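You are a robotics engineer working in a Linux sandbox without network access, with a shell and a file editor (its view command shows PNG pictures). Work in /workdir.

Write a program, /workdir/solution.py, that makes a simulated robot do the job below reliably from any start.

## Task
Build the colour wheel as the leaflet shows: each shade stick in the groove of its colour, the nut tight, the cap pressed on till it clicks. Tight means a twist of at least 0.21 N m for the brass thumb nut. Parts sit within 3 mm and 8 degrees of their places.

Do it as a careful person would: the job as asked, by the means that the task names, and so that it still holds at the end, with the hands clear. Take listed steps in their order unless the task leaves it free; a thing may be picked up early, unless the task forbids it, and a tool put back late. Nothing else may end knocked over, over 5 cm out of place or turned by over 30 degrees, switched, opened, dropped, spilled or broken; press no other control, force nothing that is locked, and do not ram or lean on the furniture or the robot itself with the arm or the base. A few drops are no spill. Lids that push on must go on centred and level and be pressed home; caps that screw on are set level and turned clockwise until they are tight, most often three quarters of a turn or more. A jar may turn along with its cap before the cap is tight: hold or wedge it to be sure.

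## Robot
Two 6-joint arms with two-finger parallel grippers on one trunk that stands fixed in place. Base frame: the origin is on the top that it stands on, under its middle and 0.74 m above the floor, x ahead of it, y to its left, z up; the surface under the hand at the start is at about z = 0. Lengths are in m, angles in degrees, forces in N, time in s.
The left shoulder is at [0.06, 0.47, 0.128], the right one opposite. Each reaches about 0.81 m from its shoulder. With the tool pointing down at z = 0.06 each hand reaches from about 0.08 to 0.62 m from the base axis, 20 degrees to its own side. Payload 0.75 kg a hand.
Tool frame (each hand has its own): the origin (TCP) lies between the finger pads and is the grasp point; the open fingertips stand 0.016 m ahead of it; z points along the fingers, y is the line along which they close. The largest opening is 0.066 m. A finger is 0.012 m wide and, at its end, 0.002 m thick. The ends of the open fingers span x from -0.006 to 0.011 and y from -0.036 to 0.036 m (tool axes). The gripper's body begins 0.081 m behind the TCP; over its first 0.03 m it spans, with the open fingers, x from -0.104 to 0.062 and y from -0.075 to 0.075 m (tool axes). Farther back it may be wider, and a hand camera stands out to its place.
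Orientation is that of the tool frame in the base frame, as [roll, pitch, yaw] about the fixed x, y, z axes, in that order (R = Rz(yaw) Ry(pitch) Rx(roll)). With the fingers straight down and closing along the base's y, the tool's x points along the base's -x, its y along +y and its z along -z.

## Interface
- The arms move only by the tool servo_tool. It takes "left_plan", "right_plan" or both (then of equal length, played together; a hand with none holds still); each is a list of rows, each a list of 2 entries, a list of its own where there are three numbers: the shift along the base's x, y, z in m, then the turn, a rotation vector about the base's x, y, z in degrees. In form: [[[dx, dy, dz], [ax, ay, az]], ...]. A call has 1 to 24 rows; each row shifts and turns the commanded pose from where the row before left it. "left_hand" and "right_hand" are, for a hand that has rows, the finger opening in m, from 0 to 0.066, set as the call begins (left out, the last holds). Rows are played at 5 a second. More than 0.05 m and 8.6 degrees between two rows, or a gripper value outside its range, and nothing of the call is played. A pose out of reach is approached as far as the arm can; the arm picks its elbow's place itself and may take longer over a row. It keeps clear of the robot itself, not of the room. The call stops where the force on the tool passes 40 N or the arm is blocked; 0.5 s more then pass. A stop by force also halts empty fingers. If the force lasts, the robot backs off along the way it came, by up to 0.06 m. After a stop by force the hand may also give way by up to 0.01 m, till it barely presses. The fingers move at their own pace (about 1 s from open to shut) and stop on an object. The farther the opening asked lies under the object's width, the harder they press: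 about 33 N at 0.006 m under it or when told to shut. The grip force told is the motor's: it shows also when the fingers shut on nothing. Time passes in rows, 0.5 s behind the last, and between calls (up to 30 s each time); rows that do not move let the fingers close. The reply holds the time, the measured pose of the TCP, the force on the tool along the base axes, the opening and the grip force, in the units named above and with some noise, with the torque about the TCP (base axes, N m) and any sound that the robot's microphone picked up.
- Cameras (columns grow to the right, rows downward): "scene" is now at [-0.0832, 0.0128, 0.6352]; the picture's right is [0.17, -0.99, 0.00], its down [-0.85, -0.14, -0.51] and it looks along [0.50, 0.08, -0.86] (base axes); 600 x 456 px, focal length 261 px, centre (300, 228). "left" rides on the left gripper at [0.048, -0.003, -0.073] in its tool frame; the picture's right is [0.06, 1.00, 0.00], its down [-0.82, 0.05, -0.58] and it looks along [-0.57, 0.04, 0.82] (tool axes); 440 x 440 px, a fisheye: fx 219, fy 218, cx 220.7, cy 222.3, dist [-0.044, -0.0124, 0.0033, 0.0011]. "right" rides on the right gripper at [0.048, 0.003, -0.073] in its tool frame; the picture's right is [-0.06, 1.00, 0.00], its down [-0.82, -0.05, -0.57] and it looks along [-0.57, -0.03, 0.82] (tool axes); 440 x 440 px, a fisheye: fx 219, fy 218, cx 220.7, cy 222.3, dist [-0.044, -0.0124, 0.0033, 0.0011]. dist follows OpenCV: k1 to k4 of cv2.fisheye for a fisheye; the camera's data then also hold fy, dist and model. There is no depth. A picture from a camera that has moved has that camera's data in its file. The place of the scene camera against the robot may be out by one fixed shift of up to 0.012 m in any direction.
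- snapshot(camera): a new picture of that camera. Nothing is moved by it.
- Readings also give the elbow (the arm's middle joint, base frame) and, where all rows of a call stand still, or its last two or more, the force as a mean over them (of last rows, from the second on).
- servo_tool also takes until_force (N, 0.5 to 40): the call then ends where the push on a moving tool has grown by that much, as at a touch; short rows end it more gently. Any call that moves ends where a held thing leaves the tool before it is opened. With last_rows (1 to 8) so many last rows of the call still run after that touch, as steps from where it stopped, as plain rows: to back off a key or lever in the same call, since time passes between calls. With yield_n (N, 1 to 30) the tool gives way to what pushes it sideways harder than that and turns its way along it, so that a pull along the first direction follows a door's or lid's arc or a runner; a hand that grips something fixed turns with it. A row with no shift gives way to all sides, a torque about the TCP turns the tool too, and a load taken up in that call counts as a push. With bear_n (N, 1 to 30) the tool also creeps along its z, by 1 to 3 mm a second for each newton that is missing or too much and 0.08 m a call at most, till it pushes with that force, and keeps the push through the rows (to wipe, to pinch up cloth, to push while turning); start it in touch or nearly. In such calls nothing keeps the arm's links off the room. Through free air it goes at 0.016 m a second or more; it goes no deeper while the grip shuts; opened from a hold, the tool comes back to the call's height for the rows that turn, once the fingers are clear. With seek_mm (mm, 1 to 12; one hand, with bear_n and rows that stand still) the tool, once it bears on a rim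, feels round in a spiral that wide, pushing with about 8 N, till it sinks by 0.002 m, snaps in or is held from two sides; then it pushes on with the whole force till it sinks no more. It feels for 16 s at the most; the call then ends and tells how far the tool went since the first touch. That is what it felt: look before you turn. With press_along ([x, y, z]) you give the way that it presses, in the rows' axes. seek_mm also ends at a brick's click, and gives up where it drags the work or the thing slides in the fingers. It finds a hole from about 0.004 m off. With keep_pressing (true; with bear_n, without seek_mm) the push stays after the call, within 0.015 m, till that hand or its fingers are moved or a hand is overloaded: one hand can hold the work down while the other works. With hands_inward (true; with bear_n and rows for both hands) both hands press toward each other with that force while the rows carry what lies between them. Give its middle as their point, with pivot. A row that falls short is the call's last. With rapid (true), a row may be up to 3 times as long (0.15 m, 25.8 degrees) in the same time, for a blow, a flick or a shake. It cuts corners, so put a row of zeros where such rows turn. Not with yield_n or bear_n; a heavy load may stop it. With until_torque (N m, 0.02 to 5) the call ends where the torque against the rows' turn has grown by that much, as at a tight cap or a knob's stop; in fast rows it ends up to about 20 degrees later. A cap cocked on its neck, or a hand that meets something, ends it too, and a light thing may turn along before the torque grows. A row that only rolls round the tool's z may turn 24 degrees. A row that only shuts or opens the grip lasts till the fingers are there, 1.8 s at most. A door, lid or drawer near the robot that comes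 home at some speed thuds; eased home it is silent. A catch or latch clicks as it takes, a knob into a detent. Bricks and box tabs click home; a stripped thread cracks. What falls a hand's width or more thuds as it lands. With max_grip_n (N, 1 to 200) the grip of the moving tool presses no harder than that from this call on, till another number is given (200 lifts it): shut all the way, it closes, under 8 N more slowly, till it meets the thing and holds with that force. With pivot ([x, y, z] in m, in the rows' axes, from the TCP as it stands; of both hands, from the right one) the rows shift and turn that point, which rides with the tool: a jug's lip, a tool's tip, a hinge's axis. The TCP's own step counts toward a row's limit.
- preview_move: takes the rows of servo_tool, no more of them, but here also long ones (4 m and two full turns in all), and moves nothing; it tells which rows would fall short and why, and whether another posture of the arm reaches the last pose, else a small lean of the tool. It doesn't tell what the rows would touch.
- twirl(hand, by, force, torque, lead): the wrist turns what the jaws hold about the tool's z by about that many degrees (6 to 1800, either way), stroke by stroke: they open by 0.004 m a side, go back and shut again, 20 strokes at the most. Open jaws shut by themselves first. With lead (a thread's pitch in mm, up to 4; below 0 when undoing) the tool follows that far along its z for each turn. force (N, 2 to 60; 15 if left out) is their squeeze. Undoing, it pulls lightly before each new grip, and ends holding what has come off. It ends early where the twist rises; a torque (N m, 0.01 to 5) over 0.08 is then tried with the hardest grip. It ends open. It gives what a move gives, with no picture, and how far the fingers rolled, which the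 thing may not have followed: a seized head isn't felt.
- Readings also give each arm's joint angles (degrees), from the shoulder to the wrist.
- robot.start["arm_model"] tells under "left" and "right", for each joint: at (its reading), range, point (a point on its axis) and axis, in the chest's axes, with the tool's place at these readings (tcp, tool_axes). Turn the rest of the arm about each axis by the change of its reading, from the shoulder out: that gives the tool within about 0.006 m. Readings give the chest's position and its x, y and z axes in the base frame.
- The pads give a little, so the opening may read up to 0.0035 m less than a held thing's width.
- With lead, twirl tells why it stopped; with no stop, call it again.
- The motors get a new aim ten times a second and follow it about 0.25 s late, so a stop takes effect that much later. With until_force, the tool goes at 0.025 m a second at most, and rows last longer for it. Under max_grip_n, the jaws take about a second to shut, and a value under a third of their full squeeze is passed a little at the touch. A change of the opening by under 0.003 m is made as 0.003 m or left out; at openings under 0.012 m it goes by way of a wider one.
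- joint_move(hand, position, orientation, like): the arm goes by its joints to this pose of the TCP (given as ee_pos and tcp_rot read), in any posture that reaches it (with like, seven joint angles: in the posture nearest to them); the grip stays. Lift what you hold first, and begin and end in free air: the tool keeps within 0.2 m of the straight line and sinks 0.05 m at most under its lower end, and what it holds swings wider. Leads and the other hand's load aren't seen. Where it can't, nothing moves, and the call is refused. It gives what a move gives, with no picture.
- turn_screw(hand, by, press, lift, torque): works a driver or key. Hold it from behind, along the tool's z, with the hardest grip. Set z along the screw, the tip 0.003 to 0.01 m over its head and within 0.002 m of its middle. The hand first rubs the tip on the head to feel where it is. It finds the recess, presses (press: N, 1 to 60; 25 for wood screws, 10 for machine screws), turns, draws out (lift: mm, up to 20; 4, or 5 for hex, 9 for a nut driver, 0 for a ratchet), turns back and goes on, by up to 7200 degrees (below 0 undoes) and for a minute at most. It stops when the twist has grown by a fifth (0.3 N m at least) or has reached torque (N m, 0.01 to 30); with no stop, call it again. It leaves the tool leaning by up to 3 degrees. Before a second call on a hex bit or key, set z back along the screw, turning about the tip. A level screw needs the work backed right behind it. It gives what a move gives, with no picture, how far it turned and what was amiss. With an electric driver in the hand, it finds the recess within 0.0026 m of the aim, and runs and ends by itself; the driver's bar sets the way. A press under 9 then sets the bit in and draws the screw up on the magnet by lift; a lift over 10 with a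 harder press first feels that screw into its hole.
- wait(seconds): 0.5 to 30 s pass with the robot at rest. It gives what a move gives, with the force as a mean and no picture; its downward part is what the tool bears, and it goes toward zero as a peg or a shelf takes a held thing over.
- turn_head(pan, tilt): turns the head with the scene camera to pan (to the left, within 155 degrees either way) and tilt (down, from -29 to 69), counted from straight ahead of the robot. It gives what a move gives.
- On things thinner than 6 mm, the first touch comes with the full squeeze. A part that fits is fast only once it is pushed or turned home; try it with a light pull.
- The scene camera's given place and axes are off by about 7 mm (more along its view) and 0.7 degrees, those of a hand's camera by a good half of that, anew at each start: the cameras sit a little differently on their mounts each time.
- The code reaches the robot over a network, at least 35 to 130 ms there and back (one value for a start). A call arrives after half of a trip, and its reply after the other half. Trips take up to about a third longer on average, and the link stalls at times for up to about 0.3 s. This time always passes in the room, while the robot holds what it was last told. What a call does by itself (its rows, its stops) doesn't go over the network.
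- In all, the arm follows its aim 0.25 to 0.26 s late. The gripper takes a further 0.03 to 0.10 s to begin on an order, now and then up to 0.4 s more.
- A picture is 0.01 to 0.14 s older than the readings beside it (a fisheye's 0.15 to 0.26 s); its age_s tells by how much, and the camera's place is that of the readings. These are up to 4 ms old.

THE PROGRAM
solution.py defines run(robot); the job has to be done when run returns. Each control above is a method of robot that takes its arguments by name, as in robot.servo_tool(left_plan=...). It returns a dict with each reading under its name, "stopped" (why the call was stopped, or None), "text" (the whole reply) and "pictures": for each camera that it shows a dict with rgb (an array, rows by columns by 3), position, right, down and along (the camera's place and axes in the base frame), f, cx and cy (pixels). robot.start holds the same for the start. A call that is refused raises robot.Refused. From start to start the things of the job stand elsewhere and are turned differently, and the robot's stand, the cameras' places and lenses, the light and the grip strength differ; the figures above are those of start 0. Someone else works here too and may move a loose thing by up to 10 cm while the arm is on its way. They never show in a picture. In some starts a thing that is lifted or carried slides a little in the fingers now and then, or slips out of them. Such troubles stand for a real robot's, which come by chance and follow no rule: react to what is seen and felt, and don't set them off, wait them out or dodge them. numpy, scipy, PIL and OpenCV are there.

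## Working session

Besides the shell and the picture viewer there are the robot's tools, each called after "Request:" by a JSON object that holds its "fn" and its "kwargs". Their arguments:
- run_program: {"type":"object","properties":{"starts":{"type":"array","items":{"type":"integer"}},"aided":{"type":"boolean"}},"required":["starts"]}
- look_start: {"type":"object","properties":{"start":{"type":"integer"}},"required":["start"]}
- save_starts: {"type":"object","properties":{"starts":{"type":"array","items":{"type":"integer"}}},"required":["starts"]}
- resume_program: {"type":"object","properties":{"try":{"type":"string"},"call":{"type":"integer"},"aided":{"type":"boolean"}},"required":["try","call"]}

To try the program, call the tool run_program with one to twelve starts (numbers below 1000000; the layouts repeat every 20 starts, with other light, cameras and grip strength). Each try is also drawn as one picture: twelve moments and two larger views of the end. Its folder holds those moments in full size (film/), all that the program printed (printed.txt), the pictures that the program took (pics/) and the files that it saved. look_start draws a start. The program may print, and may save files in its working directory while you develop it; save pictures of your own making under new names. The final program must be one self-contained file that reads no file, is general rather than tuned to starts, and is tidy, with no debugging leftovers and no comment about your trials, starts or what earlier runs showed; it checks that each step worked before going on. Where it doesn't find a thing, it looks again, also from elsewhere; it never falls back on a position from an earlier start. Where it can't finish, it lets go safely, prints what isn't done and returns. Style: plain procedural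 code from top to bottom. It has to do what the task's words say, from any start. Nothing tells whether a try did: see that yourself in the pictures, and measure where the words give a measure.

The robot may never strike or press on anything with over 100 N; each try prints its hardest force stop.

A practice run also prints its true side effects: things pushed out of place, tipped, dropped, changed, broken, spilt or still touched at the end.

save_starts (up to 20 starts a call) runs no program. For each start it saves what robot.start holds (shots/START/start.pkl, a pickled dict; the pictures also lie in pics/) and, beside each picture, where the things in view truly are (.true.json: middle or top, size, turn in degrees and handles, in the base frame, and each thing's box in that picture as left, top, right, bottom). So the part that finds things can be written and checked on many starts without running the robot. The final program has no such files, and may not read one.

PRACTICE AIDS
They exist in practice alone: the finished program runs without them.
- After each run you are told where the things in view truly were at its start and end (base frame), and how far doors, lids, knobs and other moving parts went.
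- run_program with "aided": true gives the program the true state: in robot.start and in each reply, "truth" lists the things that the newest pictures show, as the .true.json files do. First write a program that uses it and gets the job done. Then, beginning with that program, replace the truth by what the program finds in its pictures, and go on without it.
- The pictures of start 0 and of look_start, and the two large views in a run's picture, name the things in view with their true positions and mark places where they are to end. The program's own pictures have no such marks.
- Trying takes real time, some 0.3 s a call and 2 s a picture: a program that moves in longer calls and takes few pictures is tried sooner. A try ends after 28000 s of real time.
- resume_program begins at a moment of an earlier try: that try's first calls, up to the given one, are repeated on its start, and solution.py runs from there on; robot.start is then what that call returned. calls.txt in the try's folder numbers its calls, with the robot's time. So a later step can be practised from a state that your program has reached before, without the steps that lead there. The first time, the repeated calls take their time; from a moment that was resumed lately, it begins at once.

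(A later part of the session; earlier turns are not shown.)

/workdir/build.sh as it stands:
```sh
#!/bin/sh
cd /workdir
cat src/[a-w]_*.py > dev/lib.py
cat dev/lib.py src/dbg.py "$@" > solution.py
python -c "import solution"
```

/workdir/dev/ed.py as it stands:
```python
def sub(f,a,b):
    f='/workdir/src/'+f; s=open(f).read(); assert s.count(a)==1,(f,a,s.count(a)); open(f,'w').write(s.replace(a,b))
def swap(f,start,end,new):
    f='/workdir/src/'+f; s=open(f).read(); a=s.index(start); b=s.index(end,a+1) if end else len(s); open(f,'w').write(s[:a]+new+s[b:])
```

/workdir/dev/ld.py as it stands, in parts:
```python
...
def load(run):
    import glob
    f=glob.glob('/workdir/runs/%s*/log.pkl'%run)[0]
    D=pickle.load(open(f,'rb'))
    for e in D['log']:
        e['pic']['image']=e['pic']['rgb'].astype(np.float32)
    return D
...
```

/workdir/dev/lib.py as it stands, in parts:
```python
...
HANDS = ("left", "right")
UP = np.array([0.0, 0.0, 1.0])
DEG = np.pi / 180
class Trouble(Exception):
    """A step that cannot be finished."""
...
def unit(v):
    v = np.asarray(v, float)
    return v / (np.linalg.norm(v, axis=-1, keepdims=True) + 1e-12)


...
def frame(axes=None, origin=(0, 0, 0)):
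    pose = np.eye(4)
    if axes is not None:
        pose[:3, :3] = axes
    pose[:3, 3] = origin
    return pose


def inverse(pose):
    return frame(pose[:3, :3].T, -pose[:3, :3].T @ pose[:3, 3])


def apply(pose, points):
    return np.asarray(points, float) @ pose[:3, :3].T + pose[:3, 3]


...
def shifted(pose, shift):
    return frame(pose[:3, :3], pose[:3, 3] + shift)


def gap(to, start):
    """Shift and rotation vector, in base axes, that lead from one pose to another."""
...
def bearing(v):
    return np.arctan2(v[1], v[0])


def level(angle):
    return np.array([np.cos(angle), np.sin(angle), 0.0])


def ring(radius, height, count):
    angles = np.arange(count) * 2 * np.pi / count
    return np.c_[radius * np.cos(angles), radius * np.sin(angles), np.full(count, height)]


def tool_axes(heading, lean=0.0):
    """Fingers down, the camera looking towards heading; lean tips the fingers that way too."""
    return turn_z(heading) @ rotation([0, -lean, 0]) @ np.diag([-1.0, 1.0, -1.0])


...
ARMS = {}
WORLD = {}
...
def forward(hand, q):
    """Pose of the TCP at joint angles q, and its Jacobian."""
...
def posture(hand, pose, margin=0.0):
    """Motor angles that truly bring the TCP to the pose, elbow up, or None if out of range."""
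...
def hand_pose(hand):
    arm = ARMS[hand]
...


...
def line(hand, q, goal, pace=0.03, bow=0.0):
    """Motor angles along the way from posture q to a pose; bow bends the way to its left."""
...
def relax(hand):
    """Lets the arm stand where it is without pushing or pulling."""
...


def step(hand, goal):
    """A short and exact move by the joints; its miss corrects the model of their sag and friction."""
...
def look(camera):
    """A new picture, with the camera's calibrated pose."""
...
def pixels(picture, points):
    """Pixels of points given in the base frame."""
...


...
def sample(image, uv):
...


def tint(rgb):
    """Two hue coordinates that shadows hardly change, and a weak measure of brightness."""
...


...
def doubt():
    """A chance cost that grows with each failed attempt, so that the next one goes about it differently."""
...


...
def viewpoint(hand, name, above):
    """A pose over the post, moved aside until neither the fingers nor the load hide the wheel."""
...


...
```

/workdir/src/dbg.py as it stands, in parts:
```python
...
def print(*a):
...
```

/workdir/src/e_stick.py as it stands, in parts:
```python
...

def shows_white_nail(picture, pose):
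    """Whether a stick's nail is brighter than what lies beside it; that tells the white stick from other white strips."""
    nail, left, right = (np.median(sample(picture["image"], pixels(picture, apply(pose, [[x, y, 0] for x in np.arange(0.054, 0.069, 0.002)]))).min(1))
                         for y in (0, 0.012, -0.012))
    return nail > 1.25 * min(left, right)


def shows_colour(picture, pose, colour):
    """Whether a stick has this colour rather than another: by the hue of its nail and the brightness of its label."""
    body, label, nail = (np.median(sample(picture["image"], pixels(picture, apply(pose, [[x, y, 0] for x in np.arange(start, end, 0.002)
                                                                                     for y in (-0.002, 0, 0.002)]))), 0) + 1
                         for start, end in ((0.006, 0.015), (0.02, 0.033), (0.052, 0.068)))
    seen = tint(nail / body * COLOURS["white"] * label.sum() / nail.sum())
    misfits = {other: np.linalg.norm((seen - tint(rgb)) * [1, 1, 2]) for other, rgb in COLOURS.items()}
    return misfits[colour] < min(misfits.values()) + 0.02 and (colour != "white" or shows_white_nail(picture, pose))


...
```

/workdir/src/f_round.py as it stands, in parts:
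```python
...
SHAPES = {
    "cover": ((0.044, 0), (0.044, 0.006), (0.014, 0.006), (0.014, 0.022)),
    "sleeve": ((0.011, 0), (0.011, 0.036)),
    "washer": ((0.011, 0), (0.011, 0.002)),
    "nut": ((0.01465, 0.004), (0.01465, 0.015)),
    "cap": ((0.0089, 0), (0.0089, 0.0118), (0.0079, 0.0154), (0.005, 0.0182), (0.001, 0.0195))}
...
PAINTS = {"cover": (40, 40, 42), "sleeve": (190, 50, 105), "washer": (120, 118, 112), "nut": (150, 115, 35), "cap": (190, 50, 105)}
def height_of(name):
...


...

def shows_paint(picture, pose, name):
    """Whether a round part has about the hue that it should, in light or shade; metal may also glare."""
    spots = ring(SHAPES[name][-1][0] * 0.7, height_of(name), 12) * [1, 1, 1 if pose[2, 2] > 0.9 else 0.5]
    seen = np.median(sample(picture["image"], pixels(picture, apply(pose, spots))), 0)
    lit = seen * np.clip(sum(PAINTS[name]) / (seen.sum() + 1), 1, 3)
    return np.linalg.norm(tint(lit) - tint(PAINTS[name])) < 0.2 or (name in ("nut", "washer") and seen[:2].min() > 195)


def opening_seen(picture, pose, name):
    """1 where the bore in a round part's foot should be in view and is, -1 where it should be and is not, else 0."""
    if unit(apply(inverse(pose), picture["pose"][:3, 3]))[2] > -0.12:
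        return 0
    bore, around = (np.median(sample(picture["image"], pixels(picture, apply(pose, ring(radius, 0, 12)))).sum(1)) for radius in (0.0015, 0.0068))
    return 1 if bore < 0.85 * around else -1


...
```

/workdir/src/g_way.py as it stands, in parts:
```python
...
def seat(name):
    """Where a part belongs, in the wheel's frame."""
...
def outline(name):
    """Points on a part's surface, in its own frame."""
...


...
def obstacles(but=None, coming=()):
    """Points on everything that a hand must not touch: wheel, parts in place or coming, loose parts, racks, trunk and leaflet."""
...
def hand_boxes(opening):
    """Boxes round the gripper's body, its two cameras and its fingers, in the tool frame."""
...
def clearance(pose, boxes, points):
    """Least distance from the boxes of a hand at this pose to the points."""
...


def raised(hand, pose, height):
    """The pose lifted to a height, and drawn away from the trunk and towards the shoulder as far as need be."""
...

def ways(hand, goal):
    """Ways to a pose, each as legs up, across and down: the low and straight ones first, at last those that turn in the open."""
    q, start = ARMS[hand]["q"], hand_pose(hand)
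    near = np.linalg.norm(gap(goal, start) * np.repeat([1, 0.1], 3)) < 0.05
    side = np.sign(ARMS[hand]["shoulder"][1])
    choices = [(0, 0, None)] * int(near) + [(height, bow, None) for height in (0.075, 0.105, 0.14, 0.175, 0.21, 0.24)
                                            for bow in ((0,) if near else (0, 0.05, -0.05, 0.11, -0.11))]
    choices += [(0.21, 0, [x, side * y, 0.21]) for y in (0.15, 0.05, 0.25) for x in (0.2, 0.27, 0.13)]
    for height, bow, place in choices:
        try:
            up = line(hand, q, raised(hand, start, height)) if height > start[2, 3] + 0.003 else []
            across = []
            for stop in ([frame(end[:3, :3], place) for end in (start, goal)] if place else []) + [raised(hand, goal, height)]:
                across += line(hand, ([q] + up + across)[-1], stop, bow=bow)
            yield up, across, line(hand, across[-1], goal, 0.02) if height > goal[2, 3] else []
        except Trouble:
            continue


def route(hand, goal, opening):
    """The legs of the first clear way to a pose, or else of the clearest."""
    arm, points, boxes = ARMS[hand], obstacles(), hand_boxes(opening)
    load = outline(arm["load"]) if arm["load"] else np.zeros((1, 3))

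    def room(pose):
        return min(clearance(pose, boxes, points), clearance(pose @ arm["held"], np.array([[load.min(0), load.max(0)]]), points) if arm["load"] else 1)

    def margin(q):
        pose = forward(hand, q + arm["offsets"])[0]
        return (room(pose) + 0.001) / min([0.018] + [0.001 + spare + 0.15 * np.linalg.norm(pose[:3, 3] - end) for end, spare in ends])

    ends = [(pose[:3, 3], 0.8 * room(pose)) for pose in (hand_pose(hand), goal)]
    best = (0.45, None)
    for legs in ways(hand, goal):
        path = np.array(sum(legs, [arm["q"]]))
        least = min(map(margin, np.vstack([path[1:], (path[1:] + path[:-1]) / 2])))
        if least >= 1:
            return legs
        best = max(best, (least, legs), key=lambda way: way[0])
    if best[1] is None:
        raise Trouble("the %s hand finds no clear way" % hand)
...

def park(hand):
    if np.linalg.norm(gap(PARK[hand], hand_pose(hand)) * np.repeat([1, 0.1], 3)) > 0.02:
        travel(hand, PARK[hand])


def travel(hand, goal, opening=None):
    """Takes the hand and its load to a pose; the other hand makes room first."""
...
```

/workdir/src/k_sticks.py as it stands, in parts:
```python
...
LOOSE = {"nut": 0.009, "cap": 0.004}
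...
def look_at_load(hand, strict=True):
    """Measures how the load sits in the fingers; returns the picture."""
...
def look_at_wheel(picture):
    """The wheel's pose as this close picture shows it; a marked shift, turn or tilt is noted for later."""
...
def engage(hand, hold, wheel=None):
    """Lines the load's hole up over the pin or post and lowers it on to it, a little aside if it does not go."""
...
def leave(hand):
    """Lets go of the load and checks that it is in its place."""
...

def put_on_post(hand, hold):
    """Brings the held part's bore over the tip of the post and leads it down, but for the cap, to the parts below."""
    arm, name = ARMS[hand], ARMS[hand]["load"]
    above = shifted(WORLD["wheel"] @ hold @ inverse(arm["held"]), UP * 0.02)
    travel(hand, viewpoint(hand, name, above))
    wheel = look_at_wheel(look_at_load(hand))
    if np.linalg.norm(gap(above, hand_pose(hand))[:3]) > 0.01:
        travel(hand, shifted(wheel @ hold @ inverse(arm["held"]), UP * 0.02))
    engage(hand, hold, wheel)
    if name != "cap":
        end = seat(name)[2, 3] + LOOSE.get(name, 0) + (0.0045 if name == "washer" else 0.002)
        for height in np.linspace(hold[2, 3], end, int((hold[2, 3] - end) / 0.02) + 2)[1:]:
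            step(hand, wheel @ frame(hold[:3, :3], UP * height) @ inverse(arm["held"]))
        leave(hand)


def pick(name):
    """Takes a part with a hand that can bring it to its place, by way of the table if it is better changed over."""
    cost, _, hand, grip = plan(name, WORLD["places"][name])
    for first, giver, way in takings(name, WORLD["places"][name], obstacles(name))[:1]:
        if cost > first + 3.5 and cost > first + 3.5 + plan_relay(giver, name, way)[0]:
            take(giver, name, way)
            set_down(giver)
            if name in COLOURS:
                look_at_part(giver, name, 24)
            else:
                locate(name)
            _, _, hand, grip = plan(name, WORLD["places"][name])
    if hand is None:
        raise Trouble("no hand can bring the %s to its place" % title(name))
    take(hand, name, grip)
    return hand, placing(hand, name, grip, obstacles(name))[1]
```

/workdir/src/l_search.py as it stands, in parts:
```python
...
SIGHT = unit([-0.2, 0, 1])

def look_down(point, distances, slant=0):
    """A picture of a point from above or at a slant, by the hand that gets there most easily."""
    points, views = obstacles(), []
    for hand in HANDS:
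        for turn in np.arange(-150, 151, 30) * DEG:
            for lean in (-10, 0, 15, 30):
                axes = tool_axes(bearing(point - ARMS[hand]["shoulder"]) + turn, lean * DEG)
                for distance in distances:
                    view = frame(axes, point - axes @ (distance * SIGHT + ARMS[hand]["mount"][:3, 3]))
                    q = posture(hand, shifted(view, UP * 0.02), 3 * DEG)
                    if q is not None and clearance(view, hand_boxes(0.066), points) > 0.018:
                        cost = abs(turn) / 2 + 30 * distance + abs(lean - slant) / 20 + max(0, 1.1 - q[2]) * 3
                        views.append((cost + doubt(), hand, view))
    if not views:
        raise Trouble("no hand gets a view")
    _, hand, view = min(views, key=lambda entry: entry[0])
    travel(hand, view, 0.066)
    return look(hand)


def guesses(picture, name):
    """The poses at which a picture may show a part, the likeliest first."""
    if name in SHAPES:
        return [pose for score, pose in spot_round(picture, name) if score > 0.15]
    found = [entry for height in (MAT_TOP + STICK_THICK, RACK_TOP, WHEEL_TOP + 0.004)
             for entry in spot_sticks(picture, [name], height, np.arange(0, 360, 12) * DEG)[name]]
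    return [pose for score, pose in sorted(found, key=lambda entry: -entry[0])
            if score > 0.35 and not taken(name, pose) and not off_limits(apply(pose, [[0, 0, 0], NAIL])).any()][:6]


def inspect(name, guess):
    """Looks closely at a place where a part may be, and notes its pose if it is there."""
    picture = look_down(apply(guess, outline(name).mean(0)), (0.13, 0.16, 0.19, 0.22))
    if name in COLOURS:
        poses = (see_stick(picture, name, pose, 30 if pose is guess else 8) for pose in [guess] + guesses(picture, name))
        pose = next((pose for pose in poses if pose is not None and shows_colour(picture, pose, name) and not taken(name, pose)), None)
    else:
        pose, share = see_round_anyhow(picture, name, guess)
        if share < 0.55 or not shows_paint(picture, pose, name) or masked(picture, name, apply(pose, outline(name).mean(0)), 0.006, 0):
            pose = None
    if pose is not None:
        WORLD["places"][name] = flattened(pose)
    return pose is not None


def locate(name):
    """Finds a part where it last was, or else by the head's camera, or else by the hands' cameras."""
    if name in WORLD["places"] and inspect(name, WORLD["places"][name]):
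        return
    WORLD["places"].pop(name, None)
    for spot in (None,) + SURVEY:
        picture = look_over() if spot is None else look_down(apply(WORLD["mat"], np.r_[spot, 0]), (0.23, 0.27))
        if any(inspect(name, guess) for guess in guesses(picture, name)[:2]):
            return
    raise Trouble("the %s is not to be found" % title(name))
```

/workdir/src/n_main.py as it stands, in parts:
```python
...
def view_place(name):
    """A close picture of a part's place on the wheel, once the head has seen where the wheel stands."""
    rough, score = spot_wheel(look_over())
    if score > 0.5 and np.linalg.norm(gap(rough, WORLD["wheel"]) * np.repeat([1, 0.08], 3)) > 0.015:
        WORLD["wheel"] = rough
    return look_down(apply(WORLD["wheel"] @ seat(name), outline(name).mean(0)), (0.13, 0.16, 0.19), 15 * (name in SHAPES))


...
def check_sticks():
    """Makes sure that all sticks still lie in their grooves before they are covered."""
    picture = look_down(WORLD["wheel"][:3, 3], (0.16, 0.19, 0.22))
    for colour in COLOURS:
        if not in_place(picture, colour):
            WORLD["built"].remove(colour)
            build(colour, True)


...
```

View /tmp/a.png

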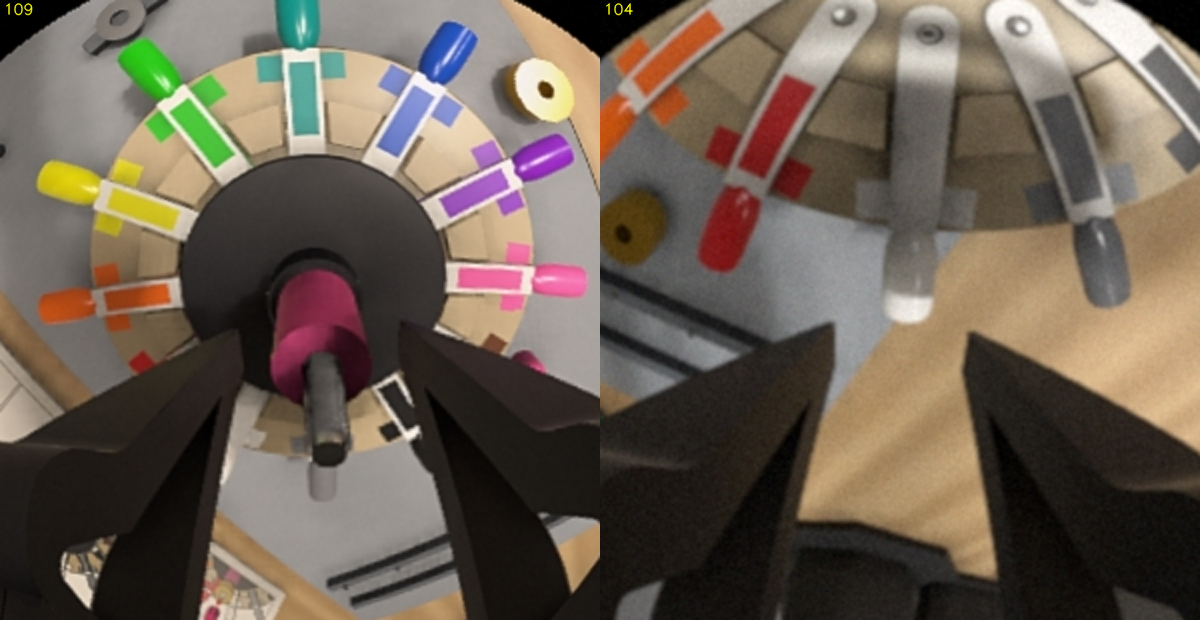

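```bash
cd /workdir && python - <<'E'
import sys; sys.path.insert(0,'dev')
from ed import *
swap('f_round.py','def shows_paint','def opening_seen','''def shows_paint(picture, pose, name):
    """Whether a round part has about the hue that it should, in light or shade; metal may also glare."""
    spots = ring(SHAPES[name][-1][0] * 0.7, height_of(name), 12) * [1, 1, 1 if pose[2, 2] > 0.9 else 0.5]
    seen = sample(picture["image"], pixels(picture, apply(pose, spots)))
    lit = seen * np.clip(sum(PAINTS[name]) / (seen.sum(1, keepdims=True) + 1), 1, 3)
    glaring = (seen[:, :2].min(1) > 195) & (name in ("nut", "washer"))
    return np.mean((np.linalg.norm(tint(lit) - tint(PAINTS[name]), axis=1) < 0.2) | glaring) >= 0.5


''')
swap('e_stick.py','def shows_white_nail','def shows_colour','''def shows_white_end(picture, pose):
    """Whether a stick's round end is as white as its body; that tells the white stick from the mark of its empty groove."""
    end, body = (np.median(tint(sample(picture["image"], pixels(picture, apply(pose, ring(0.004, 0, 12) + [x, 0, 0]))))[:, 1]) for x in (-0.001, 0.02))
    return end > body - 0.045


''')
sub('e_stick.py',' and (colour != "white" or shows_white_nail(picture, pose))','')
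sub('k_sticks.py','shows_white_nail','shows_white_end')
swap('k_sticks.py','def put_on_post','def pick','''def lead_down(hand, hold, wheel, end):
    """Leads the load down the post to this height; where its bore catches, it is lifted off and tried a little aside."""
    height, aside = hold[2, 3], np.zeros(3)
    asides = [level(turn * DEG) * size for size in (0.0013, 0.0022) for turn in (0, 180, 90, 270)]
    while height > end:
        deeper = max(end, height - 0.014)
        goal = wheel @ frame(hold[:3, :3], UP * deeper) @ inverse(ARMS[hand]["held"])
        step(hand, shifted(goal, aside))
        short = hand_pose(hand)[2, 3] - goal[2, 3]
        if short < 0.004:
            height = deeper
        elif asides:
            aside, height = asides.pop(0), deeper + short
            relax(hand)
            step(hand, shifted(goal, aside + UP * (short + 0.003)))
        else:
            relax(hand)
            return


def put_on_post(hand, hold):
    """Brings the held part's bore over the tip of the post and leads it down, but for the cap, to the parts below."""
    arm, name = ARMS[hand], ARMS[hand]["load"]
    above = shifted(WORLD["wheel"] @ hold @ inverse(arm["held"]), UP * 0.02)
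    travel(hand, viewpoint(hand, name, above))
    wheel = look_at_wheel(look_at_load(hand))
    if np.linalg.norm(gap(above, hand_pose(hand))[:3]) > 0.01:
        travel(hand, shifted(wheel @ hold @ inverse(arm["held"]), UP * 0.02))
    engage(hand, hold, wheel)
    if name != "cap":
        lead_down(hand, hold, wheel, seat(name)[2, 3] + LOOSE.get(name, 0) + (0.0045 if name == "washer" else 0.002))
        leave(hand)


''')
swap('l_search.py','def look_down','def guesses','''def look_down(point, nearest, slant=0):
    """A picture of a point from above or at a slant, from no nearer than this, by the hand that gets there most easily."""
    points, views = obstacles(), []
    for hand in HANDS:
        for turn in np.arange(-150, 151, 30) * DEG:
            for lean in (-10, 0, 15, 30):
                axes = tool_axes(bearing(point - ARMS[hand]["shoulder"]) + turn, lean * DEG)
                for distance in np.arange(nearest, 0.29, 0.03):
                    view = frame(axes, point - axes @ (distance * SIGHT + ARMS[hand]["mount"][:3, 3]))
                    q = posture(hand, shifted(view, UP * 0.02), 3 * DEG)
                    if q is not None and clearance(view, hand_boxes(0.066), points) > 0.018:
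                        cost = abs(turn) / 2 + 30 * distance + abs(lean - slant) / 20 + max(0, 1.1 - q[2]) * 3
                        views.append((cost + doubt(), hand, view))
                        break
    if not views:
        raise Trouble("no hand gets a view")
    _, hand, view = min(views, key=lambda entry: entry[0])
    travel(hand, view, 0.066)
    return look(hand)


''')
sub('l_search.py','(0.13, 0.16, 0.19, 0.22))','0.13)')
sub('l_search.py','(0.23, 0.27))','0.23)')
sub('n_main.py','(0.13, 0.16, 0.19), 15','0.13, 15')
sub('n_main.py','(0.16, 0.19, 0.22))','0.16)')
swap('g_way.py','def ways(','def park','''def ways(hand, goal):
    """Ways to a pose, each as legs up, across and down: the low and straight ones first, then those that turn in the open,
    and at last those that begin by drawing away from the wheel."""
    q, start = ARMS[hand]["q"], hand_pose(hand)
    near = np.linalg.norm(gap(goal, start) * np.repeat([1, 0.1], 3)) < 0.05
    side = np.sign(ARMS[hand]["shoulder"][1])
    choices = [(0, 0, None)] * int(near) + [(height, bow, None) for height in (0.075, 0.105, 0.14, 0.175, 0.21, 0.24)
                                            for bow in ((0,) if near else (0, 0.05, -0.05, 0.11, -0.11))]
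    choices += [(0.21, 0, [x, side * y, 0.21]) for y in (0.15, 0.05, 0.25) for x in (0.2, 0.27, 0.13)]
    for away in (0, 0.04):
        foot = shifted(start, away * unit((start - WORLD["wheel"])[:3, 3] * [1, 1, 0]))
        for height, bow, place in choices:
            try:
                up = line(hand, q, foot, 0.01) if away else []
                up += line(hand, ([q] + up)[-1], raised(hand, foot, height)) if height > start[2, 3] + 0.003 else []
                across = []
                for stop in ([frame(end[:3, :3], place) for end in (start, goal)] if place else []) + [raised(hand, goal, height)]:
                    across += line(hand, ([q] + up + across)[-1], stop, bow=bow)
                yield up, across, line(hand, across[-1], goal, 0.02) if height > goal[2, 3] else []
            except Trouble:
                continue


def load_clearance(name, pose, points):
    """Least distance from a part at this pose, taken as a box or a cylinder, to the points."""
    local, body = apply(inverse(pose), points), outline(name)
    if name in SHAPES:
        local = np.c_[np.hypot(local[:, 0], local[:, 1]), np.zeros(len(local)), local[:, 2]]
    return clearance(np.eye(4), np.array([[body.min(0), body.max(0)]]), local)


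def route(hand, goal, opening):
    """The legs of the first clear way to a pose, or else of the clearest."""
    arm, points, boxes = ARMS[hand], obstacles(), hand_boxes(opening)

    def room(pose):
        return min(clearance(pose, boxes, points), load_clearance(arm["load"], pose @ arm["held"], points) if arm["load"] else 1)

    def margin(q):
        pose = forward(hand, q + arm["offsets"])[0]
        return (room(pose) + 0.001) / min([0.018] + [0.001 + spare + 0.15 * np.linalg.norm(pose[:3, 3] - end) for end, spare in ends])

    ends = [(pose[:3, 3], 0.8 * room(pose)) for pose in (hand_pose(hand), goal)]
    best = (0.45, None)
    for legs in ways(hand, goal):
        path = np.array(sum(legs, [arm["q"]]))
        least = min(map(margin, np.vstack([path[1:], (path[1:] + path[:-1]) / 2])))
        if least >= 1:
            return legs
        best = max(best, (least, legs), key=lambda way: way[0])
    if best[1] is None:
        raise Trouble("the %s hand finds no clear way" % hand)
    return best[1]


''')
E
./build.sh; cd dev; cat > t_white.py <<'E'
from off import *
import re,glob
def ratio(picture,pose):
    end, body = (np.median(tint(sample(picture["image"], pixels(picture, apply(pose, ring(0.004, 0, 12) + [x, 0, 0]))))[:, 1]) for x in (-0.001, 0.02))
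    return end-body
for run in sorted(glob.glob('../runs/039*')+glob.glob('../runs/040*')):
    D=load(run.split('/')[-1]); idx=None; out=[]; L=open(run+'/trace.txt').read().split('\n')
    for l,n in zip(L,L[1:]):
        m=re.search(r'\] look (\d+)',l)
        if m: idx=int(m.group(1))
        m=re.search(r'see (\w+) .* at \[(.*?)\] \[(.*?)\]',l)
        if m and 'misplaced' in n:
            pose=frame(Rotation.from_euler('xyz',list(map(float,m.group(3).split())),degrees=True).as_matrix(),np.array(list(map(float,m.group(2).split())))/1e3)
            p=D['log'][idx]['pic']
            if m.group(1)=='white': out.append('%d:%.3f'%(idx,ratio(p,pose)))
            elif m.group(1) in SHAPES and not shows_paint(p,pose,m.group(1)): out.append('%d:NO %s'%(idx,m.group(1)))
    print(run[-12:],' '.join(out))
E
python t_white.py; cat t_route.py; python t_route.py 040_start103 2>&1 | tail -5
```

```text
039_start100 110:0.003 113:-0.027
039_start102 115:-0.003 118:-0.002
039_start105 
039_start108 115:0.002 118:-0.002
039_start111 105:0.003 106:-0.003 183:NO cap
039_start114 111:-0.057 120:0.003 123:-0.005
040_start101 115:-0.002 120:-0.003
040_start103 106:0.002 111:-0.008
040_start104 110:0.004 112:-0.004 115:-0.008
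040_start106 110:0.002 115:-0.002
040_start107 105:0.006 106:0.001
040_start109 120:0.003 125:-0.004
040_start110 109:-0.000 110:-0.005
040_start131 105:0.005 108:-0.006
from off import *
blob,a=pickle.load(open('../runs/%s/route.pkl'%sys.argv[1],'rb'))
w,ar=pickle.loads(blob); WORLD.update(w); ARMS.update(ar)
def ps(T): return (T[:3,3]*1e3).round(1), Rotation.from_matrix(T[:3,:3]).as_euler('xyz',True).round(1)
hand,goal,op=a; print(hand,ps(goal),op, ps(hand_pose(hand)), ARMS[hand]['q']/DEG, posture(hand,goal)/DEG)
pts=obstacles(); B=hand_boxes(op); arm=ARMS[hand]
def show(path):
    print([round(1e3*clearance(forward(hand,q+arm['offsets'])[0],B,pts)) for q in path])
for h in (0.14,0.24):
    up=line(hand,arm['q'],raised(hand,hand_pose(hand),h)); ac=line(hand,up[-1],raised(hand,goal,h)); print(h,ps(raised(hand,hand_pose(hand),h)),ps(raised(hand,goal,h))); show(up); show(ac)
t=time.time()
try:
    for leg in route(hand,goal,op): show(leg)
except Trouble as e: print(e)
print(time.time()-t)
[30, 30, 30, 30, 30]
[30, 30, 30]
[30, 30, 30, 30, 30]
[30, 30, 30, 27, 24]
3.8268942832946777
```

```bash
cd /workdir && sed -i 's/return end > body - 0.045/return end > body - 0.04/' src/e_stick.py && ./build.sh
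```

```text
(no output)
```

Request:
{"fn": "run_program", "kwargs": {"starts": [112,113,115,116,117,118,119,123,125]}}

```text
start 112: the program ran to its end; ended at 1010 s after 746 calls; force stops 0; side effects: none; picture: runs/041_start112/film.png
truly, at the start (base frame, m): wheel stand middle [0.37, 0.007, 0.071], turned -90.0 degrees; red shade stick middle [0.392, 0.258, 0.019], turned 90.0 degrees; orange shade stick middle [0.436, -0.221, 0.019], turned -90.0 degrees; yellow shade stick middle [0.26, 0.258, 0.019], turned 90.0 degrees; green shade stick middle [0.304, -0.221, 0.019], turned -90.0 degrees; teal shade stick middle [0.48, 0.258, 0.019], turned 90.0 degrees; blue shade stick middle [0.348, -0.221, 0.019], turned -90.0 degrees; purple shade stick middle [0.304, 0.258, 0.019], turned 90.0 degrees; pink shade stick middle [0.48, -0.221, 0.019], turned -90.0 degrees; brown shade stick middle [0.26, -0.221, 0.019], turned -90.0 degrees; black shade stick middle [0.436, 0.258, 0.019], turned 90.0 degrees; grey shade stick middle [0.392, -0.221, 0.019], turned -90.0 degrees; white shade stick middle [0.348, 0.258, 0.019], turned 90.0 degrees; black wheel cover middle [0.44, 0.154, 0.019], turned -90.0 degrees; pink grip sleeve middle [0.501, -0.026, 0.026], turned -149.0 degrees; wide washer middle [0.37, -0.131, 0.017], turned -90.0 degrees
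truly, at the end (base frame, m): wheel stand middle [0.37, 0.007, 0.071], turned -91.0 degrees; red shade stick middle [0.436, 0.005, 0.048], turned -1.0 degrees; orange shade stick middle [0.427, -0.028, 0.048], turned -31.0 degrees; yellow shade stick middle [0.402, -0.051, 0.048], turned -61.0 degrees; green shade stick middle [0.369, -0.059, 0.048], turned -90.0 degrees; teal shade stick middle [0.336, -0.051, 0.048], turned -120.0 degrees; blue shade stick middle [0.312, -0.026, 0.048], turned -151.0 degrees; purple shade stick middle [0.303, 0.008, 0.048], turned 179.0 degrees; pink shade stick middle [0.313, 0.041, 0.048], turned 149.0 degrees; brown shade stick middle [0.338, 0.065, 0.048], turned 119.0 degrees; black shade stick middle [0.371, 0.073, 0.048], turned 89.0 degrees; grey shade stick middle [0.404, 0.064, 0.048], turned 60.0 degrees; white shade stick middle [0.428, 0.039, 0.048], turned 29.0 degrees; black wheel cover middle [0.369, 0.007, 0.059], turned -88.0 degrees; pink grip sleeve middle [0.37, 0.006, 0.088], turned -153.0 degrees; wide washer middle [0.37, 0.007, 0.107], turned -32.0 degrees
[958] The nut took a twist of 0.36 N m.

start 113: the program ran to its end; ended at 1098 s after 747 calls; force stops 0; side effects: none; picture: runs/041_start113/film.png
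truly, at the start (base frame, m): wheel stand middle [0.27, 0.002, 0.071], turned -91.0 degrees; red shade stick middle [0.295, 0.253, 0.019], turned 89.0 degrees; orange shade stick middle [0.333, -0.227, 0.019], turned -91.0 degrees; yellow shade stick middle [0.163, 0.255, 0.019], turned 89.0 degrees; green shade stick middle [0.201, -0.225, 0.019], turned -91.0 degrees; teal shade stick middle [0.383, 0.252, 0.019], turned 89.0 degrees; blue shade stick middle [0.245, -0.225, 0.019], turned -91.0 degrees; purple shade stick middle [0.207, 0.254, 0.019], turned 89.0 degrees; pink shade stick middle [0.377, -0.227, 0.019], turned -91.0 degrees; brown shade stick middle [0.157, -0.224, 0.019], turned -91.0 degrees; black shade stick middle [0.339, 0.252, 0.019], turned 89.0 degrees; grey shade stick middle [0.289, -0.226, 0.019], turned -91.0 degrees; white shade stick middle [0.251, 0.254, 0.019], turned 89.0 degrees; black wheel cover middle [0.342, 0.148, 0.019], turned -91.0 degrees; pink grip sleeve middle [0.338, -0.122, 0.026], turned 47.0 degrees; wide washer middle [0.268, -0.136, 0.017], turned -91.0 degrees
truly, at the end (base frame, m): wheel stand middle [0.27, 0.001, 0.071], turned -92.0 degrees; red shade stick middle [0.337, -0.001, 0.048], turned -2.0 degrees; orange shade stick middle [0.326, -0.034, 0.048], turned -32.0 degrees; yellow shade stick middle [0.301, -0.058, 0.048], turned -61.0 degrees; green shade stick middle [0.267, -0.065, 0.048], turned -92.0 degrees; teal shade stick middle [0.235, -0.055, 0.048], turned -122.0 degrees; blue shade stick middle [0.211, -0.03, 0.048], turned -152.0 degrees; purple shade stick middle [0.203, 0.003, 0.048], turned 178.0 degrees; pink shade stick middle [0.213, 0.036, 0.048], turned 148.0 degrees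; brown shade stick middle [0.238, 0.06, 0.048], turned 118.0 degrees; black shade stick middle [0.272, 0.068, 0.048], turned 88.0 degrees; grey shade stick middle [0.305, 0.057, 0.048], turned 59.0 degrees; white shade stick middle [0.329, 0.033, 0.048], turned 28.0 degrees; black wheel cover middle [0.27, 0.002, 0.059], turned -34.0 degrees; pink grip sleeve middle [0.27, 0.001, 0.088], turned 14.0 degrees; wide washer middle [0.269, 0.001, 0.107], turned -35.0 degrees
[751] Trouble with the washer: the washer is not seen in its place.
[1047] The nut took a twist of 0.39 N m.

start 115: the program ran to its end; ended at 1297 s after 962 calls; force stops 0; side effects: none; picture: runs/041_start115/film.png
truly, at the start (base frame, m): wheel stand middle [0.315, -0.002, 0.071], turned -90.0 degrees; red shade stick middle [0.337, 0.25, 0.019], turned 90.0 degrees; orange shade stick middle [0.381, -0.229, 0.019], turned -90.0 degrees; yellow shade stick middle [0.205, 0.25, 0.019], turned 90.0 degrees; green shade stick middle [0.249, -0.229, 0.019], turned -90.0 degrees; teal shade stick middle [0.425, 0.25, 0.019], turned 90.0 degrees; blue shade stick middle [0.293, -0.229, 0.019], turned -90.0 degrees; purple shade stick middle [0.249, 0.25, 0.019], turned 90.0 degrees; pink shade stick middle [0.425, -0.229, 0.019], turned -90.0 degrees; brown shade stick middle [0.205, -0.229, 0.019], turned -90.0 degrees; black shade stick middle [0.381, 0.25, 0.019], turned 90.0 degrees; grey shade stick middle [0.337, -0.229, 0.019], turned -90.0 degrees; white shade stick middle [0.293, 0.25, 0.019], turned 90.0 degrees; black wheel cover middle [0.385, 0.145, 0.019], turned -90.0 degrees; pink grip sleeve middle [0.444, -0.101, 0.026], turned -91.0 degrees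; wide washer middle [0.315, -0.14, 0.017], turned -90.0 degrees
truly, at the end (base frame, m): wheel stand middle [0.32, 0.004, 0.071], turned -95.0 degrees; red shade stick middle [0.386, -0.002, 0.048], turned -5.0 degrees; orange shade stick middle [0.374, -0.034, 0.048], turned -35.0 degrees; yellow shade stick middle [0.348, -0.056, 0.048], turned -65.0 degrees; green shade stick middle [0.314, -0.062, 0.048], turned -94.0 degrees; teal shade stick middle [0.282, -0.05, 0.048], turned -125.0 degrees; blue shade stick middle [0.259, -0.024, 0.048], turned -155.0 degrees; purple shade stick middle [0.254, 0.01, 0.048], turned 175.0 degrees; pink shade stick middle [0.266, 0.042, 0.048], turned 145.0 degrees; brown shade stick middle [0.292, 0.064, 0.048], turned 115.0 degrees; black shade stick middle [0.326, 0.07, 0.048], turned 85.0 degrees; grey shade stick middle [0.358, 0.058, 0.048], turned 55.0 degrees; white shade stick middle [0.38, 0.032, 0.048], turned 25.0 degrees; black wheel cover middle [0.319, 0.004, 0.059], turned -12.0 degrees; pink grip sleeve middle [0.32, 0.004, 0.088], turned -104.0 degrees; wide washer middle [0.32, 0.004, 0.107], turned 175.0 degrees
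[693] Trouble with the washer: a pose is out of the right arm's reach.
[1056] Trouble with the nut: stopped in row 3 (right hand): the held thing left the tool.
[1113] Trouble with the nut: stopped (left hand): the held thing left the tool.
[1170] Trouble with the nut: stopped (left hand): the held thing left the tool.
[1247] The nut took a twist of 0.31 N m.

start 116: the program ran to its end; ended at 1004 s after 754 calls; force stops 0; side effects: none; picture: runs/041_start116/film.png
truly, at the start (base frame, m): wheel stand middle [0.265, -0.002, 0.071], turned -90.0 degrees; red shade stick middle [0.287, 0.25, 0.019], turned 90.0 degrees; orange shade stick middle [0.331, -0.23, 0.019], turned -90.0 degrees; yellow shade stick middle [0.155, 0.25, 0.019], turned 90.0 degrees; green shade stick middle [0.199, -0.23, 0.019], turned -90.0 degrees; teal shade stick middle [0.375, 0.25, 0.019], turned 90.0 degrees; blue shade stick middle [0.243, -0.23, 0.019], turned -90.0 degrees; purple shade stick middle [0.199, 0.25, 0.019], turned 90.0 degrees; pink shade stick middle [0.375, -0.23, 0.019], turned -90.0 degrees; brown shade stick middle [0.155, -0.23, 0.019], turned -90.0 degrees; black shade stick middle [0.331, 0.25, 0.019], turned 90.0 degrees; grey shade stick middle [0.287, -0.23, 0.019], turned -90.0 degrees; white shade stick middle [0.243, 0.25, 0.019], turned 90.0 degrees; black wheel cover middle [0.335, 0.145, 0.019], turned -90.0 degrees; pink grip sleeve middle [0.372, -0.101, 0.026], turned -80.0 degrees; wide washer middle [0.265, -0.14, 0.017], turned -90.0 degrees
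truly, at the end (base frame, m): wheel stand middle [0.266, -0.002, 0.071], turned -90.0 degrees; red shade stick middle [0.332, -0.002, 0.048], turned 0.0 degrees; orange shade stick middle [0.323, -0.036, 0.048], turned -31.0 degrees; yellow shade stick middle [0.298, -0.059, 0.048], turned -60.0 degrees; green shade stick middle [0.265, -0.068, 0.048], turned -91.0 degrees; teal shade stick middle [0.232, -0.058, 0.048], turned -120.0 degrees; blue shade stick middle [0.208, -0.034, 0.048], turned -150.0 degrees; purple shade stick middle [0.199, -0.001, 0.048], turned 180.0 degrees; pink shade stick middle [0.208, 0.032, 0.048], turned 150.0 degrees; brown shade stick middle [0.233, 0.056, 0.048], turned 120.0 degrees; black shade stick middle [0.266, 0.064, 0.048], turned 90.0 degrees; grey shade stick middle [0.3, 0.056, 0.048], turned 59.0 degrees; white shade stick middle [0.323, 0.031, 0.048], turned 30.0 degrees; black wheel cover middle [0.265, -0.001, 0.059], turned -32.0 degrees; pink grip sleeve middle [0.265, -0.001, 0.088], turned -50.0 degrees; wide washer middle [0.265, -0.002, 0.107], turned -34.0 degrees
[947] The nut took a twist of 0.34 N m.

start 117: the program ran to its end; ended at 1490 s after 919 calls; force stops 1, the hardest at 40 N; side effects: none; picture: runs/041_start117/film.png
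truly, at the start (base frame, m): wheel stand middle [0.317, 0.002, 0.071], turned -89.0 degrees; red shade stick middle [0.337, 0.254, 0.019], turned 91.0 degrees; orange shade stick middle [0.386, -0.225, 0.019], turned -89.0 degrees; yellow shade stick middle [0.205, 0.252, 0.019], turned 91.0 degrees; green shade stick middle [0.254, -0.226, 0.019], turned -89.0 degrees; teal shade stick middle [0.425, 0.255, 0.019], turned 91.0 degrees; blue shade stick middle [0.298, -0.226, 0.019], turned -89.0 degrees; purple shade stick middle [0.249, 0.253, 0.019], turned 91.0 degrees; pink shade stick middle [0.43, -0.224, 0.019], turned -89.0 degrees; brown shade stick middle [0.21, -0.227, 0.019], turned -89.0 degrees; black shade stick middle [0.381, 0.254, 0.019], turned 91.0 degrees; grey shade stick middle [0.342, -0.225, 0.019], turned -89.0 degrees; white shade stick middle [0.293, 0.253, 0.019], turned 91.0 degrees; black wheel cover middle [0.386, 0.15, 0.019], turned -89.0 degrees; pink grip sleeve middle [0.425, -0.043, 0.026], turned -97.0 degrees; wide washer middle [0.319, -0.136, 0.017], turned -89.0 degrees
truly, at the end (base frame, m): wheel stand middle [0.318, 0.002, 0.071], turned -89.0 degrees; red shade stick middle [0.384, 0.003, 0.048], turned 1.0 degrees; orange shade stick middle [0.375, -0.031, 0.048], turned -30.0 degrees; yellow shade stick middle [0.351, -0.056, 0.048], turned -60.0 degrees; green shade stick middle [0.318, -0.064, 0.048], turned -91.0 degrees; teal shade stick middle [0.285, -0.057, 0.048], turned -118.0 degrees; blue shade stick middle [0.26, -0.033, 0.048], turned -150.0 degrees; purple shade stick middle [0.251, 0.001, 0.048], turned -180.0 degrees; pink shade stick middle [0.26, 0.035, 0.048], turned 150.0 degrees; brown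 shade stick middle [0.284, 0.059, 0.048], turned 121.0 degrees; black shade stick middle [0.317, 0.068, 0.048], turned 91.0 degrees; grey shade stick middle [0.35, 0.06, 0.048], turned 61.0 degrees; white shade stick middle [0.375, 0.035, 0.048], turned 31.0 degrees; black wheel cover middle [0.318, 0.002, 0.06], turned 1.0 degrees; pink grip sleeve middle [0.318, 0.002, 0.088], turned -89.0 degrees; brass thumb nut middle [0.318, 0.001, 0.116], turned -39.0 degrees
[717] Trouble with the washer: the washer is not in the fingers as it should be.
[750] Trouble with the nut: stopped in row 6 (left hand): the held thing left the tool.
[786] Trouble with the nut: stopped in row 6 (left hand): the held thing left the tool.
[921] Trouble with the nut: the nut is not on the post.
[967] Trouble with the nut: the nut is not on the post.
[1172] Trouble with the nut: stopped in row 4 (right hand): the force on the tool passed its limit at 40 N (the readings are from after the stop).
[1390] Trouble with the nut: the nut is not to be found.
[1436] Trouble with the nut: the nut is not on the post.
[1484] Trouble with the nut: the nut is not on the post.
[1484] Stopped: the nut could not be put in its place. Not done: nut, cap.

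start 118: the program ran to its end; ended at 1183 s after 849 calls; force stops 0; side effects: none; picture: runs/041_start118/film.png
truly, at the start (base frame, m): wheel stand middle [0.252, -0.034, 0.071], turned -69.0 degrees; red shade stick middle [0.387, 0.2, 0.019], turned 90.0 degrees; orange shade stick middle [0.431, -0.28, 0.019], turned -90.0 degrees; yellow shade stick middle [0.255, 0.2, 0.019], turned 90.0 degrees; green shade stick middle [0.299, -0.28, 0.019], turned -90.0 degrees; teal shade stick middle [0.475, 0.2, 0.019], turned 90.0 degrees; blue shade stick middle [0.343, -0.28, 0.019], turned -90.0 degrees; purple shade stick middle [0.299, 0.2, 0.019], turned 90.0 degrees; pink shade stick middle [0.475, -0.28, 0.019], turned -90.0 degrees; brown shade stick middle [0.255, -0.28, 0.019], turned -90.0 degrees; black shade stick middle [0.431, 0.2, 0.019], turned 90.0 degrees; grey shade stick middle [0.387, -0.28, 0.019], turned -90.0 degrees; white shade stick middle [0.343, 0.2, 0.019], turned 90.0 degrees; black wheel cover middle [0.469, -0.004, 0.019], turned -100.0 degrees; pink grip sleeve middle [0.442, -0.097, 0.026], turned 139.0 degrees; wide washer middle [0.365, -0.19, 0.017], turned -90.0 degrees
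truly, at the end (base frame, m): wheel stand middle [0.252, -0.032, 0.071], turned -71.0 degrees; red shade stick middle [0.315, -0.011, 0.048], turned 19.0 degrees; orange shade stick middle [0.317, -0.045, 0.048], turned -11.0 degrees; yellow shade stick middle [0.301, -0.076, 0.048], turned -42.0 degrees; green shade stick middle [0.274, -0.095, 0.048], turned -70.0 degrees; teal shade stick middle [0.238, -0.098, 0.048], turned -102.0 degrees; blue shade stick middle [0.208, -0.082, 0.048], turned -132.0 degrees; purple shade stick middle [0.189, -0.054, 0.048], turned -160.0 degrees; pink shade stick middle [0.187, -0.019, 0.048], turned 169.0 degrees; brown shade stick middle [0.202, 0.011, 0.048], turned 139.0 degrees; black shade stick middle [0.231, 0.031, 0.048], turned 109.0 degrees; grey shade stick middle [0.266, 0.032, 0.048], turned 78.0 degrees; white shade stick middle [0.296, 0.018, 0.048], turned 48.0 degrees; black wheel cover middle [0.252, -0.032, 0.06], turned -112.0 degrees; pink grip sleeve middle [0.252, -0.032, 0.088], turned 166.0 degrees; wide washer middle [0.251, -0.032, 0.107], turned 101.0 degrees
[716] Trouble with the washer: the washer is not seen in its place.
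[1137] The nut took a twist of 0.34 N m.

start 119: the program ran to its end; ended at 1214 s after 836 calls; force stops 0; side effects: none; picture: runs/041_start119/film.png
truly, at the start (base frame, m): wheel stand middle [0.265, -0.052, 0.071], turned -90.0 degrees; red shade stick middle [0.287, 0.2, 0.019], turned 90.0 degrees; orange shade stick middle [0.331, -0.28, 0.019], turned -90.0 degrees; yellow shade stick middle [0.155, 0.2, 0.019], turned 90.0 degrees; green shade stick middle [0.199, -0.28, 0.019], turned -90.0 degrees; teal shade stick middle [0.375, 0.2, 0.019], turned 90.0 degrees; blue shade stick middle [0.243, -0.28, 0.019], turned -90.0 degrees; purple shade stick middle [0.199, 0.2, 0.019], turned 90.0 degrees; pink shade stick middle [0.375, -0.28, 0.019], turned -90.0 degrees; brown shade stick middle [0.155, -0.28, 0.019], turned -90.0 degrees; black shade stick middle [0.331, 0.2, 0.019], turned 90.0 degrees; grey shade stick middle [0.287, -0.28, 0.019], turned -90.0 degrees; white shade stick middle [0.243, 0.2, 0.019], turned 90.0 degrees; black wheel cover middle [0.335, 0.095, 0.019], turned -90.0 degrees; pink grip sleeve middle [0.4, -0.066, 0.026], turned -83.0 degrees; wide washer middle [0.265, -0.19, 0.017], turned -90.0 degrees
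truly, at the end (base frame, m): wheel stand middle [0.265, -0.05, 0.071], turned -91.0 degrees; red shade stick middle [0.331, -0.051, 0.048], turned -1.0 degrees; orange shade stick middle [0.322, -0.084, 0.048], turned -31.0 degrees; yellow shade stick middle [0.297, -0.108, 0.048], turned -61.0 degrees; green shade stick middle [0.264, -0.116, 0.048], turned -91.0 degrees; teal shade stick middle [0.231, -0.107, 0.048], turned -121.0 degrees; blue shade stick middle [0.207, -0.082, 0.048], turned -151.0 degrees; purple shade stick middle [0.199, -0.049, 0.048], turned 179.0 degrees; pink shade stick middle [0.208, -0.016, 0.048], turned 149.0 degrees; brown shade stick middle [0.233, 0.008, 0.048], turned 119.0 degrees; black shade stick middle [0.267, 0.016, 0.048], turned 89.0 degrees; grey shade stick middle [0.299, 0.007, 0.048], turned 59.0 degrees; white shade stick middle [0.323, -0.018, 0.048], turned 29.0 degrees; black wheel cover middle [0.266, -0.05, 0.059], turned 86.0 degrees; pink grip sleeve middle [0.265, -0.05, 0.088], turned -133.0 degrees; wide washer middle [0.265, -0.05, 0.107], turned -35.0 degrees
[697] Trouble with the cover: the cover is not seen in its place.
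[1113] Trouble with the nut: stopped (right hand): the held thing left the tool.
[1166] The nut took a twist of 0.36 N m.

start 123: the program ran to its end; ended at 976 s after 711 calls; force stops 0; side effects: none; picture: runs/041_start123/film.png
truly, at the start (base frame, m): wheel stand middle [0.283, -0.021, 0.071], turned 86.0 degrees; red shade stick middle [0.287, 0.25, 0.019], turned 90.0 degrees; orange shade stick middle [0.331, -0.23, 0.019], turned -90.0 degrees; yellow shade stick middle [0.155, 0.25, 0.019], turned 90.0 degrees; green shade stick middle [0.199, -0.23, 0.019], turned -90.0 degrees; teal shade stick middle [0.375, 0.25, 0.019], turned 90.0 degrees; blue shade stick middle [0.243, -0.23, 0.019], turned -90.0 degrees; purple shade stick middle [0.199, 0.25, 0.019], turned 90.0 degrees; pink shade stick middle [0.375, -0.23, 0.019], turned -90.0 degrees; brown shade stick middle [0.155, -0.23, 0.019], turned -90.0 degrees; black shade stick middle [0.331, 0.25, 0.019], turned 90.0 degrees; grey shade stick middle [0.287, -0.23, 0.019], turned -90.0 degrees; white shade stick middle [0.243, 0.25, 0.019], turned 90.0 degrees; black wheel cover middle [0.326, 0.129, 0.019], turned -8.0 degrees; pink grip sleeve middle [0.362, -0.155, 0.026], turned 178.0 degrees; wide washer middle [0.265, -0.14, 0.017], turned -90.0 degrees
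truly, at the end (base frame, m): wheel stand middle [0.283, -0.02, 0.071], turned 86.0 degrees; red shade stick middle [0.217, -0.015, 0.048], turned 176.0 degrees; orange shade stick middle [0.228, 0.017, 0.048], turned 146.0 degrees; yellow shade stick middle [0.254, 0.04, 0.048], turned 116.0 degrees; green shade stick middle [0.287, 0.046, 0.048], turned 87.0 degrees; teal shade stick middle [0.32, 0.035, 0.048], turned 56.0 degrees; blue shade stick middle [0.342, 0.009, 0.048], turned 26.0 degrees; purple shade stick middle [0.349, -0.025, 0.048], turned -4.0 degrees; pink shade stick middle [0.338, -0.057, 0.048], turned -34.0 degrees; brown shade stick middle [0.312, -0.08, 0.048], turned -64.0 degrees; black shade stick middle [0.278, -0.086, 0.048], turned -94.0 degrees; grey shade stick middle [0.246, -0.075, 0.048], turned -122.0 degrees; white shade stick middle [0.224, -0.049, 0.048], turned -154.0 degrees; black wheel cover middle [0.283, -0.02, 0.06], turned 77.0 degrees; pink grip sleeve middle [0.283, -0.02, 0.088], turned -149.0 degrees; wide washer middle [0.283, -0.02, 0.107], turned 124.0 degrees
[931] The nut took a twist of 0.39 N m.

start 125: the program ran to its end; ended at 1135 s after 819 calls; force stops 0; side effects: none; picture: runs/041_start125/film.png
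truly, at the start (base frame, m): wheel stand middle [0.365, -0.052, 0.071], turned -90.0 degrees; red shade stick middle [0.387, 0.2, 0.019], turned 90.0 degrees; orange shade stick middle [0.431, -0.28, 0.019], turned -90.0 degrees; yellow shade stick middle [0.255, 0.2, 0.019], turned 90.0 degrees; green shade stick middle [0.299, -0.28, 0.019], turned -90.0 degrees; teal shade stick middle [0.475, 0.2, 0.019], turned 90.0 degrees; blue shade stick middle [0.343, -0.28, 0.019], turned -90.0 degrees; purple shade stick middle [0.299, 0.2, 0.019], turned 90.0 degrees; pink shade stick middle [0.475, -0.28, 0.019], turned -90.0 degrees; brown shade stick middle [0.255, -0.28, 0.019], turned -90.0 degrees; black shade stick middle [0.431, 0.2, 0.019], turned 90.0 degrees; grey shade stick middle [0.387, -0.28, 0.019], turned -90.0 degrees; white shade stick middle [0.343, 0.2, 0.019], turned 90.0 degrees; black wheel cover middle [0.435, 0.095, 0.019], turned -90.0 degrees; pink grip sleeve middle [0.426, -0.165, 0.026], turned 88.0 degrees; wide washer middle [0.365, -0.19, 0.017], turned -90.0 degrees
truly, at the end (base frame, m): wheel stand middle [0.365, -0.052, 0.071], turned -91.0 degrees; red shade stick middle [0.432, -0.053, 0.048], turned -1.0 degrees; orange shade stick middle [0.422, -0.086, 0.048], turned -31.0 degrees; yellow shade stick middle [0.398, -0.11, 0.048], turned -61.0 degrees; green shade stick middle [0.364, -0.118, 0.048], turned -90.0 degrees; teal shade stick middle [0.332, -0.109, 0.048], turned -120.0 degrees; blue shade stick middle [0.307, -0.084, 0.048], turned -151.0 degrees; purple shade stick middle [0.299, -0.05, 0.048], turned 179.0 degrees; pink shade stick middle [0.308, -0.018, 0.048], turned 150.0 degrees; brown shade stick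 middle [0.333, 0.006, 0.048], turned 119.0 degrees; black shade stick middle [0.366, 0.015, 0.048], turned 89.0 degrees; grey shade stick middle [0.4, 0.005, 0.048], turned 59.0 degrees; white shade stick middle [0.424, -0.019, 0.048], turned 30.0 degrees; black wheel cover middle [0.365, -0.052, 0.059], turned -1.0 degrees; pink grip sleeve middle [0.365, -0.051, 0.088], turned -154.0 degrees; wide washer middle [0.365, -0.052, 0.107], turned -33.0 degrees
[1091] The nut took a twist of 0.38 N m.
```

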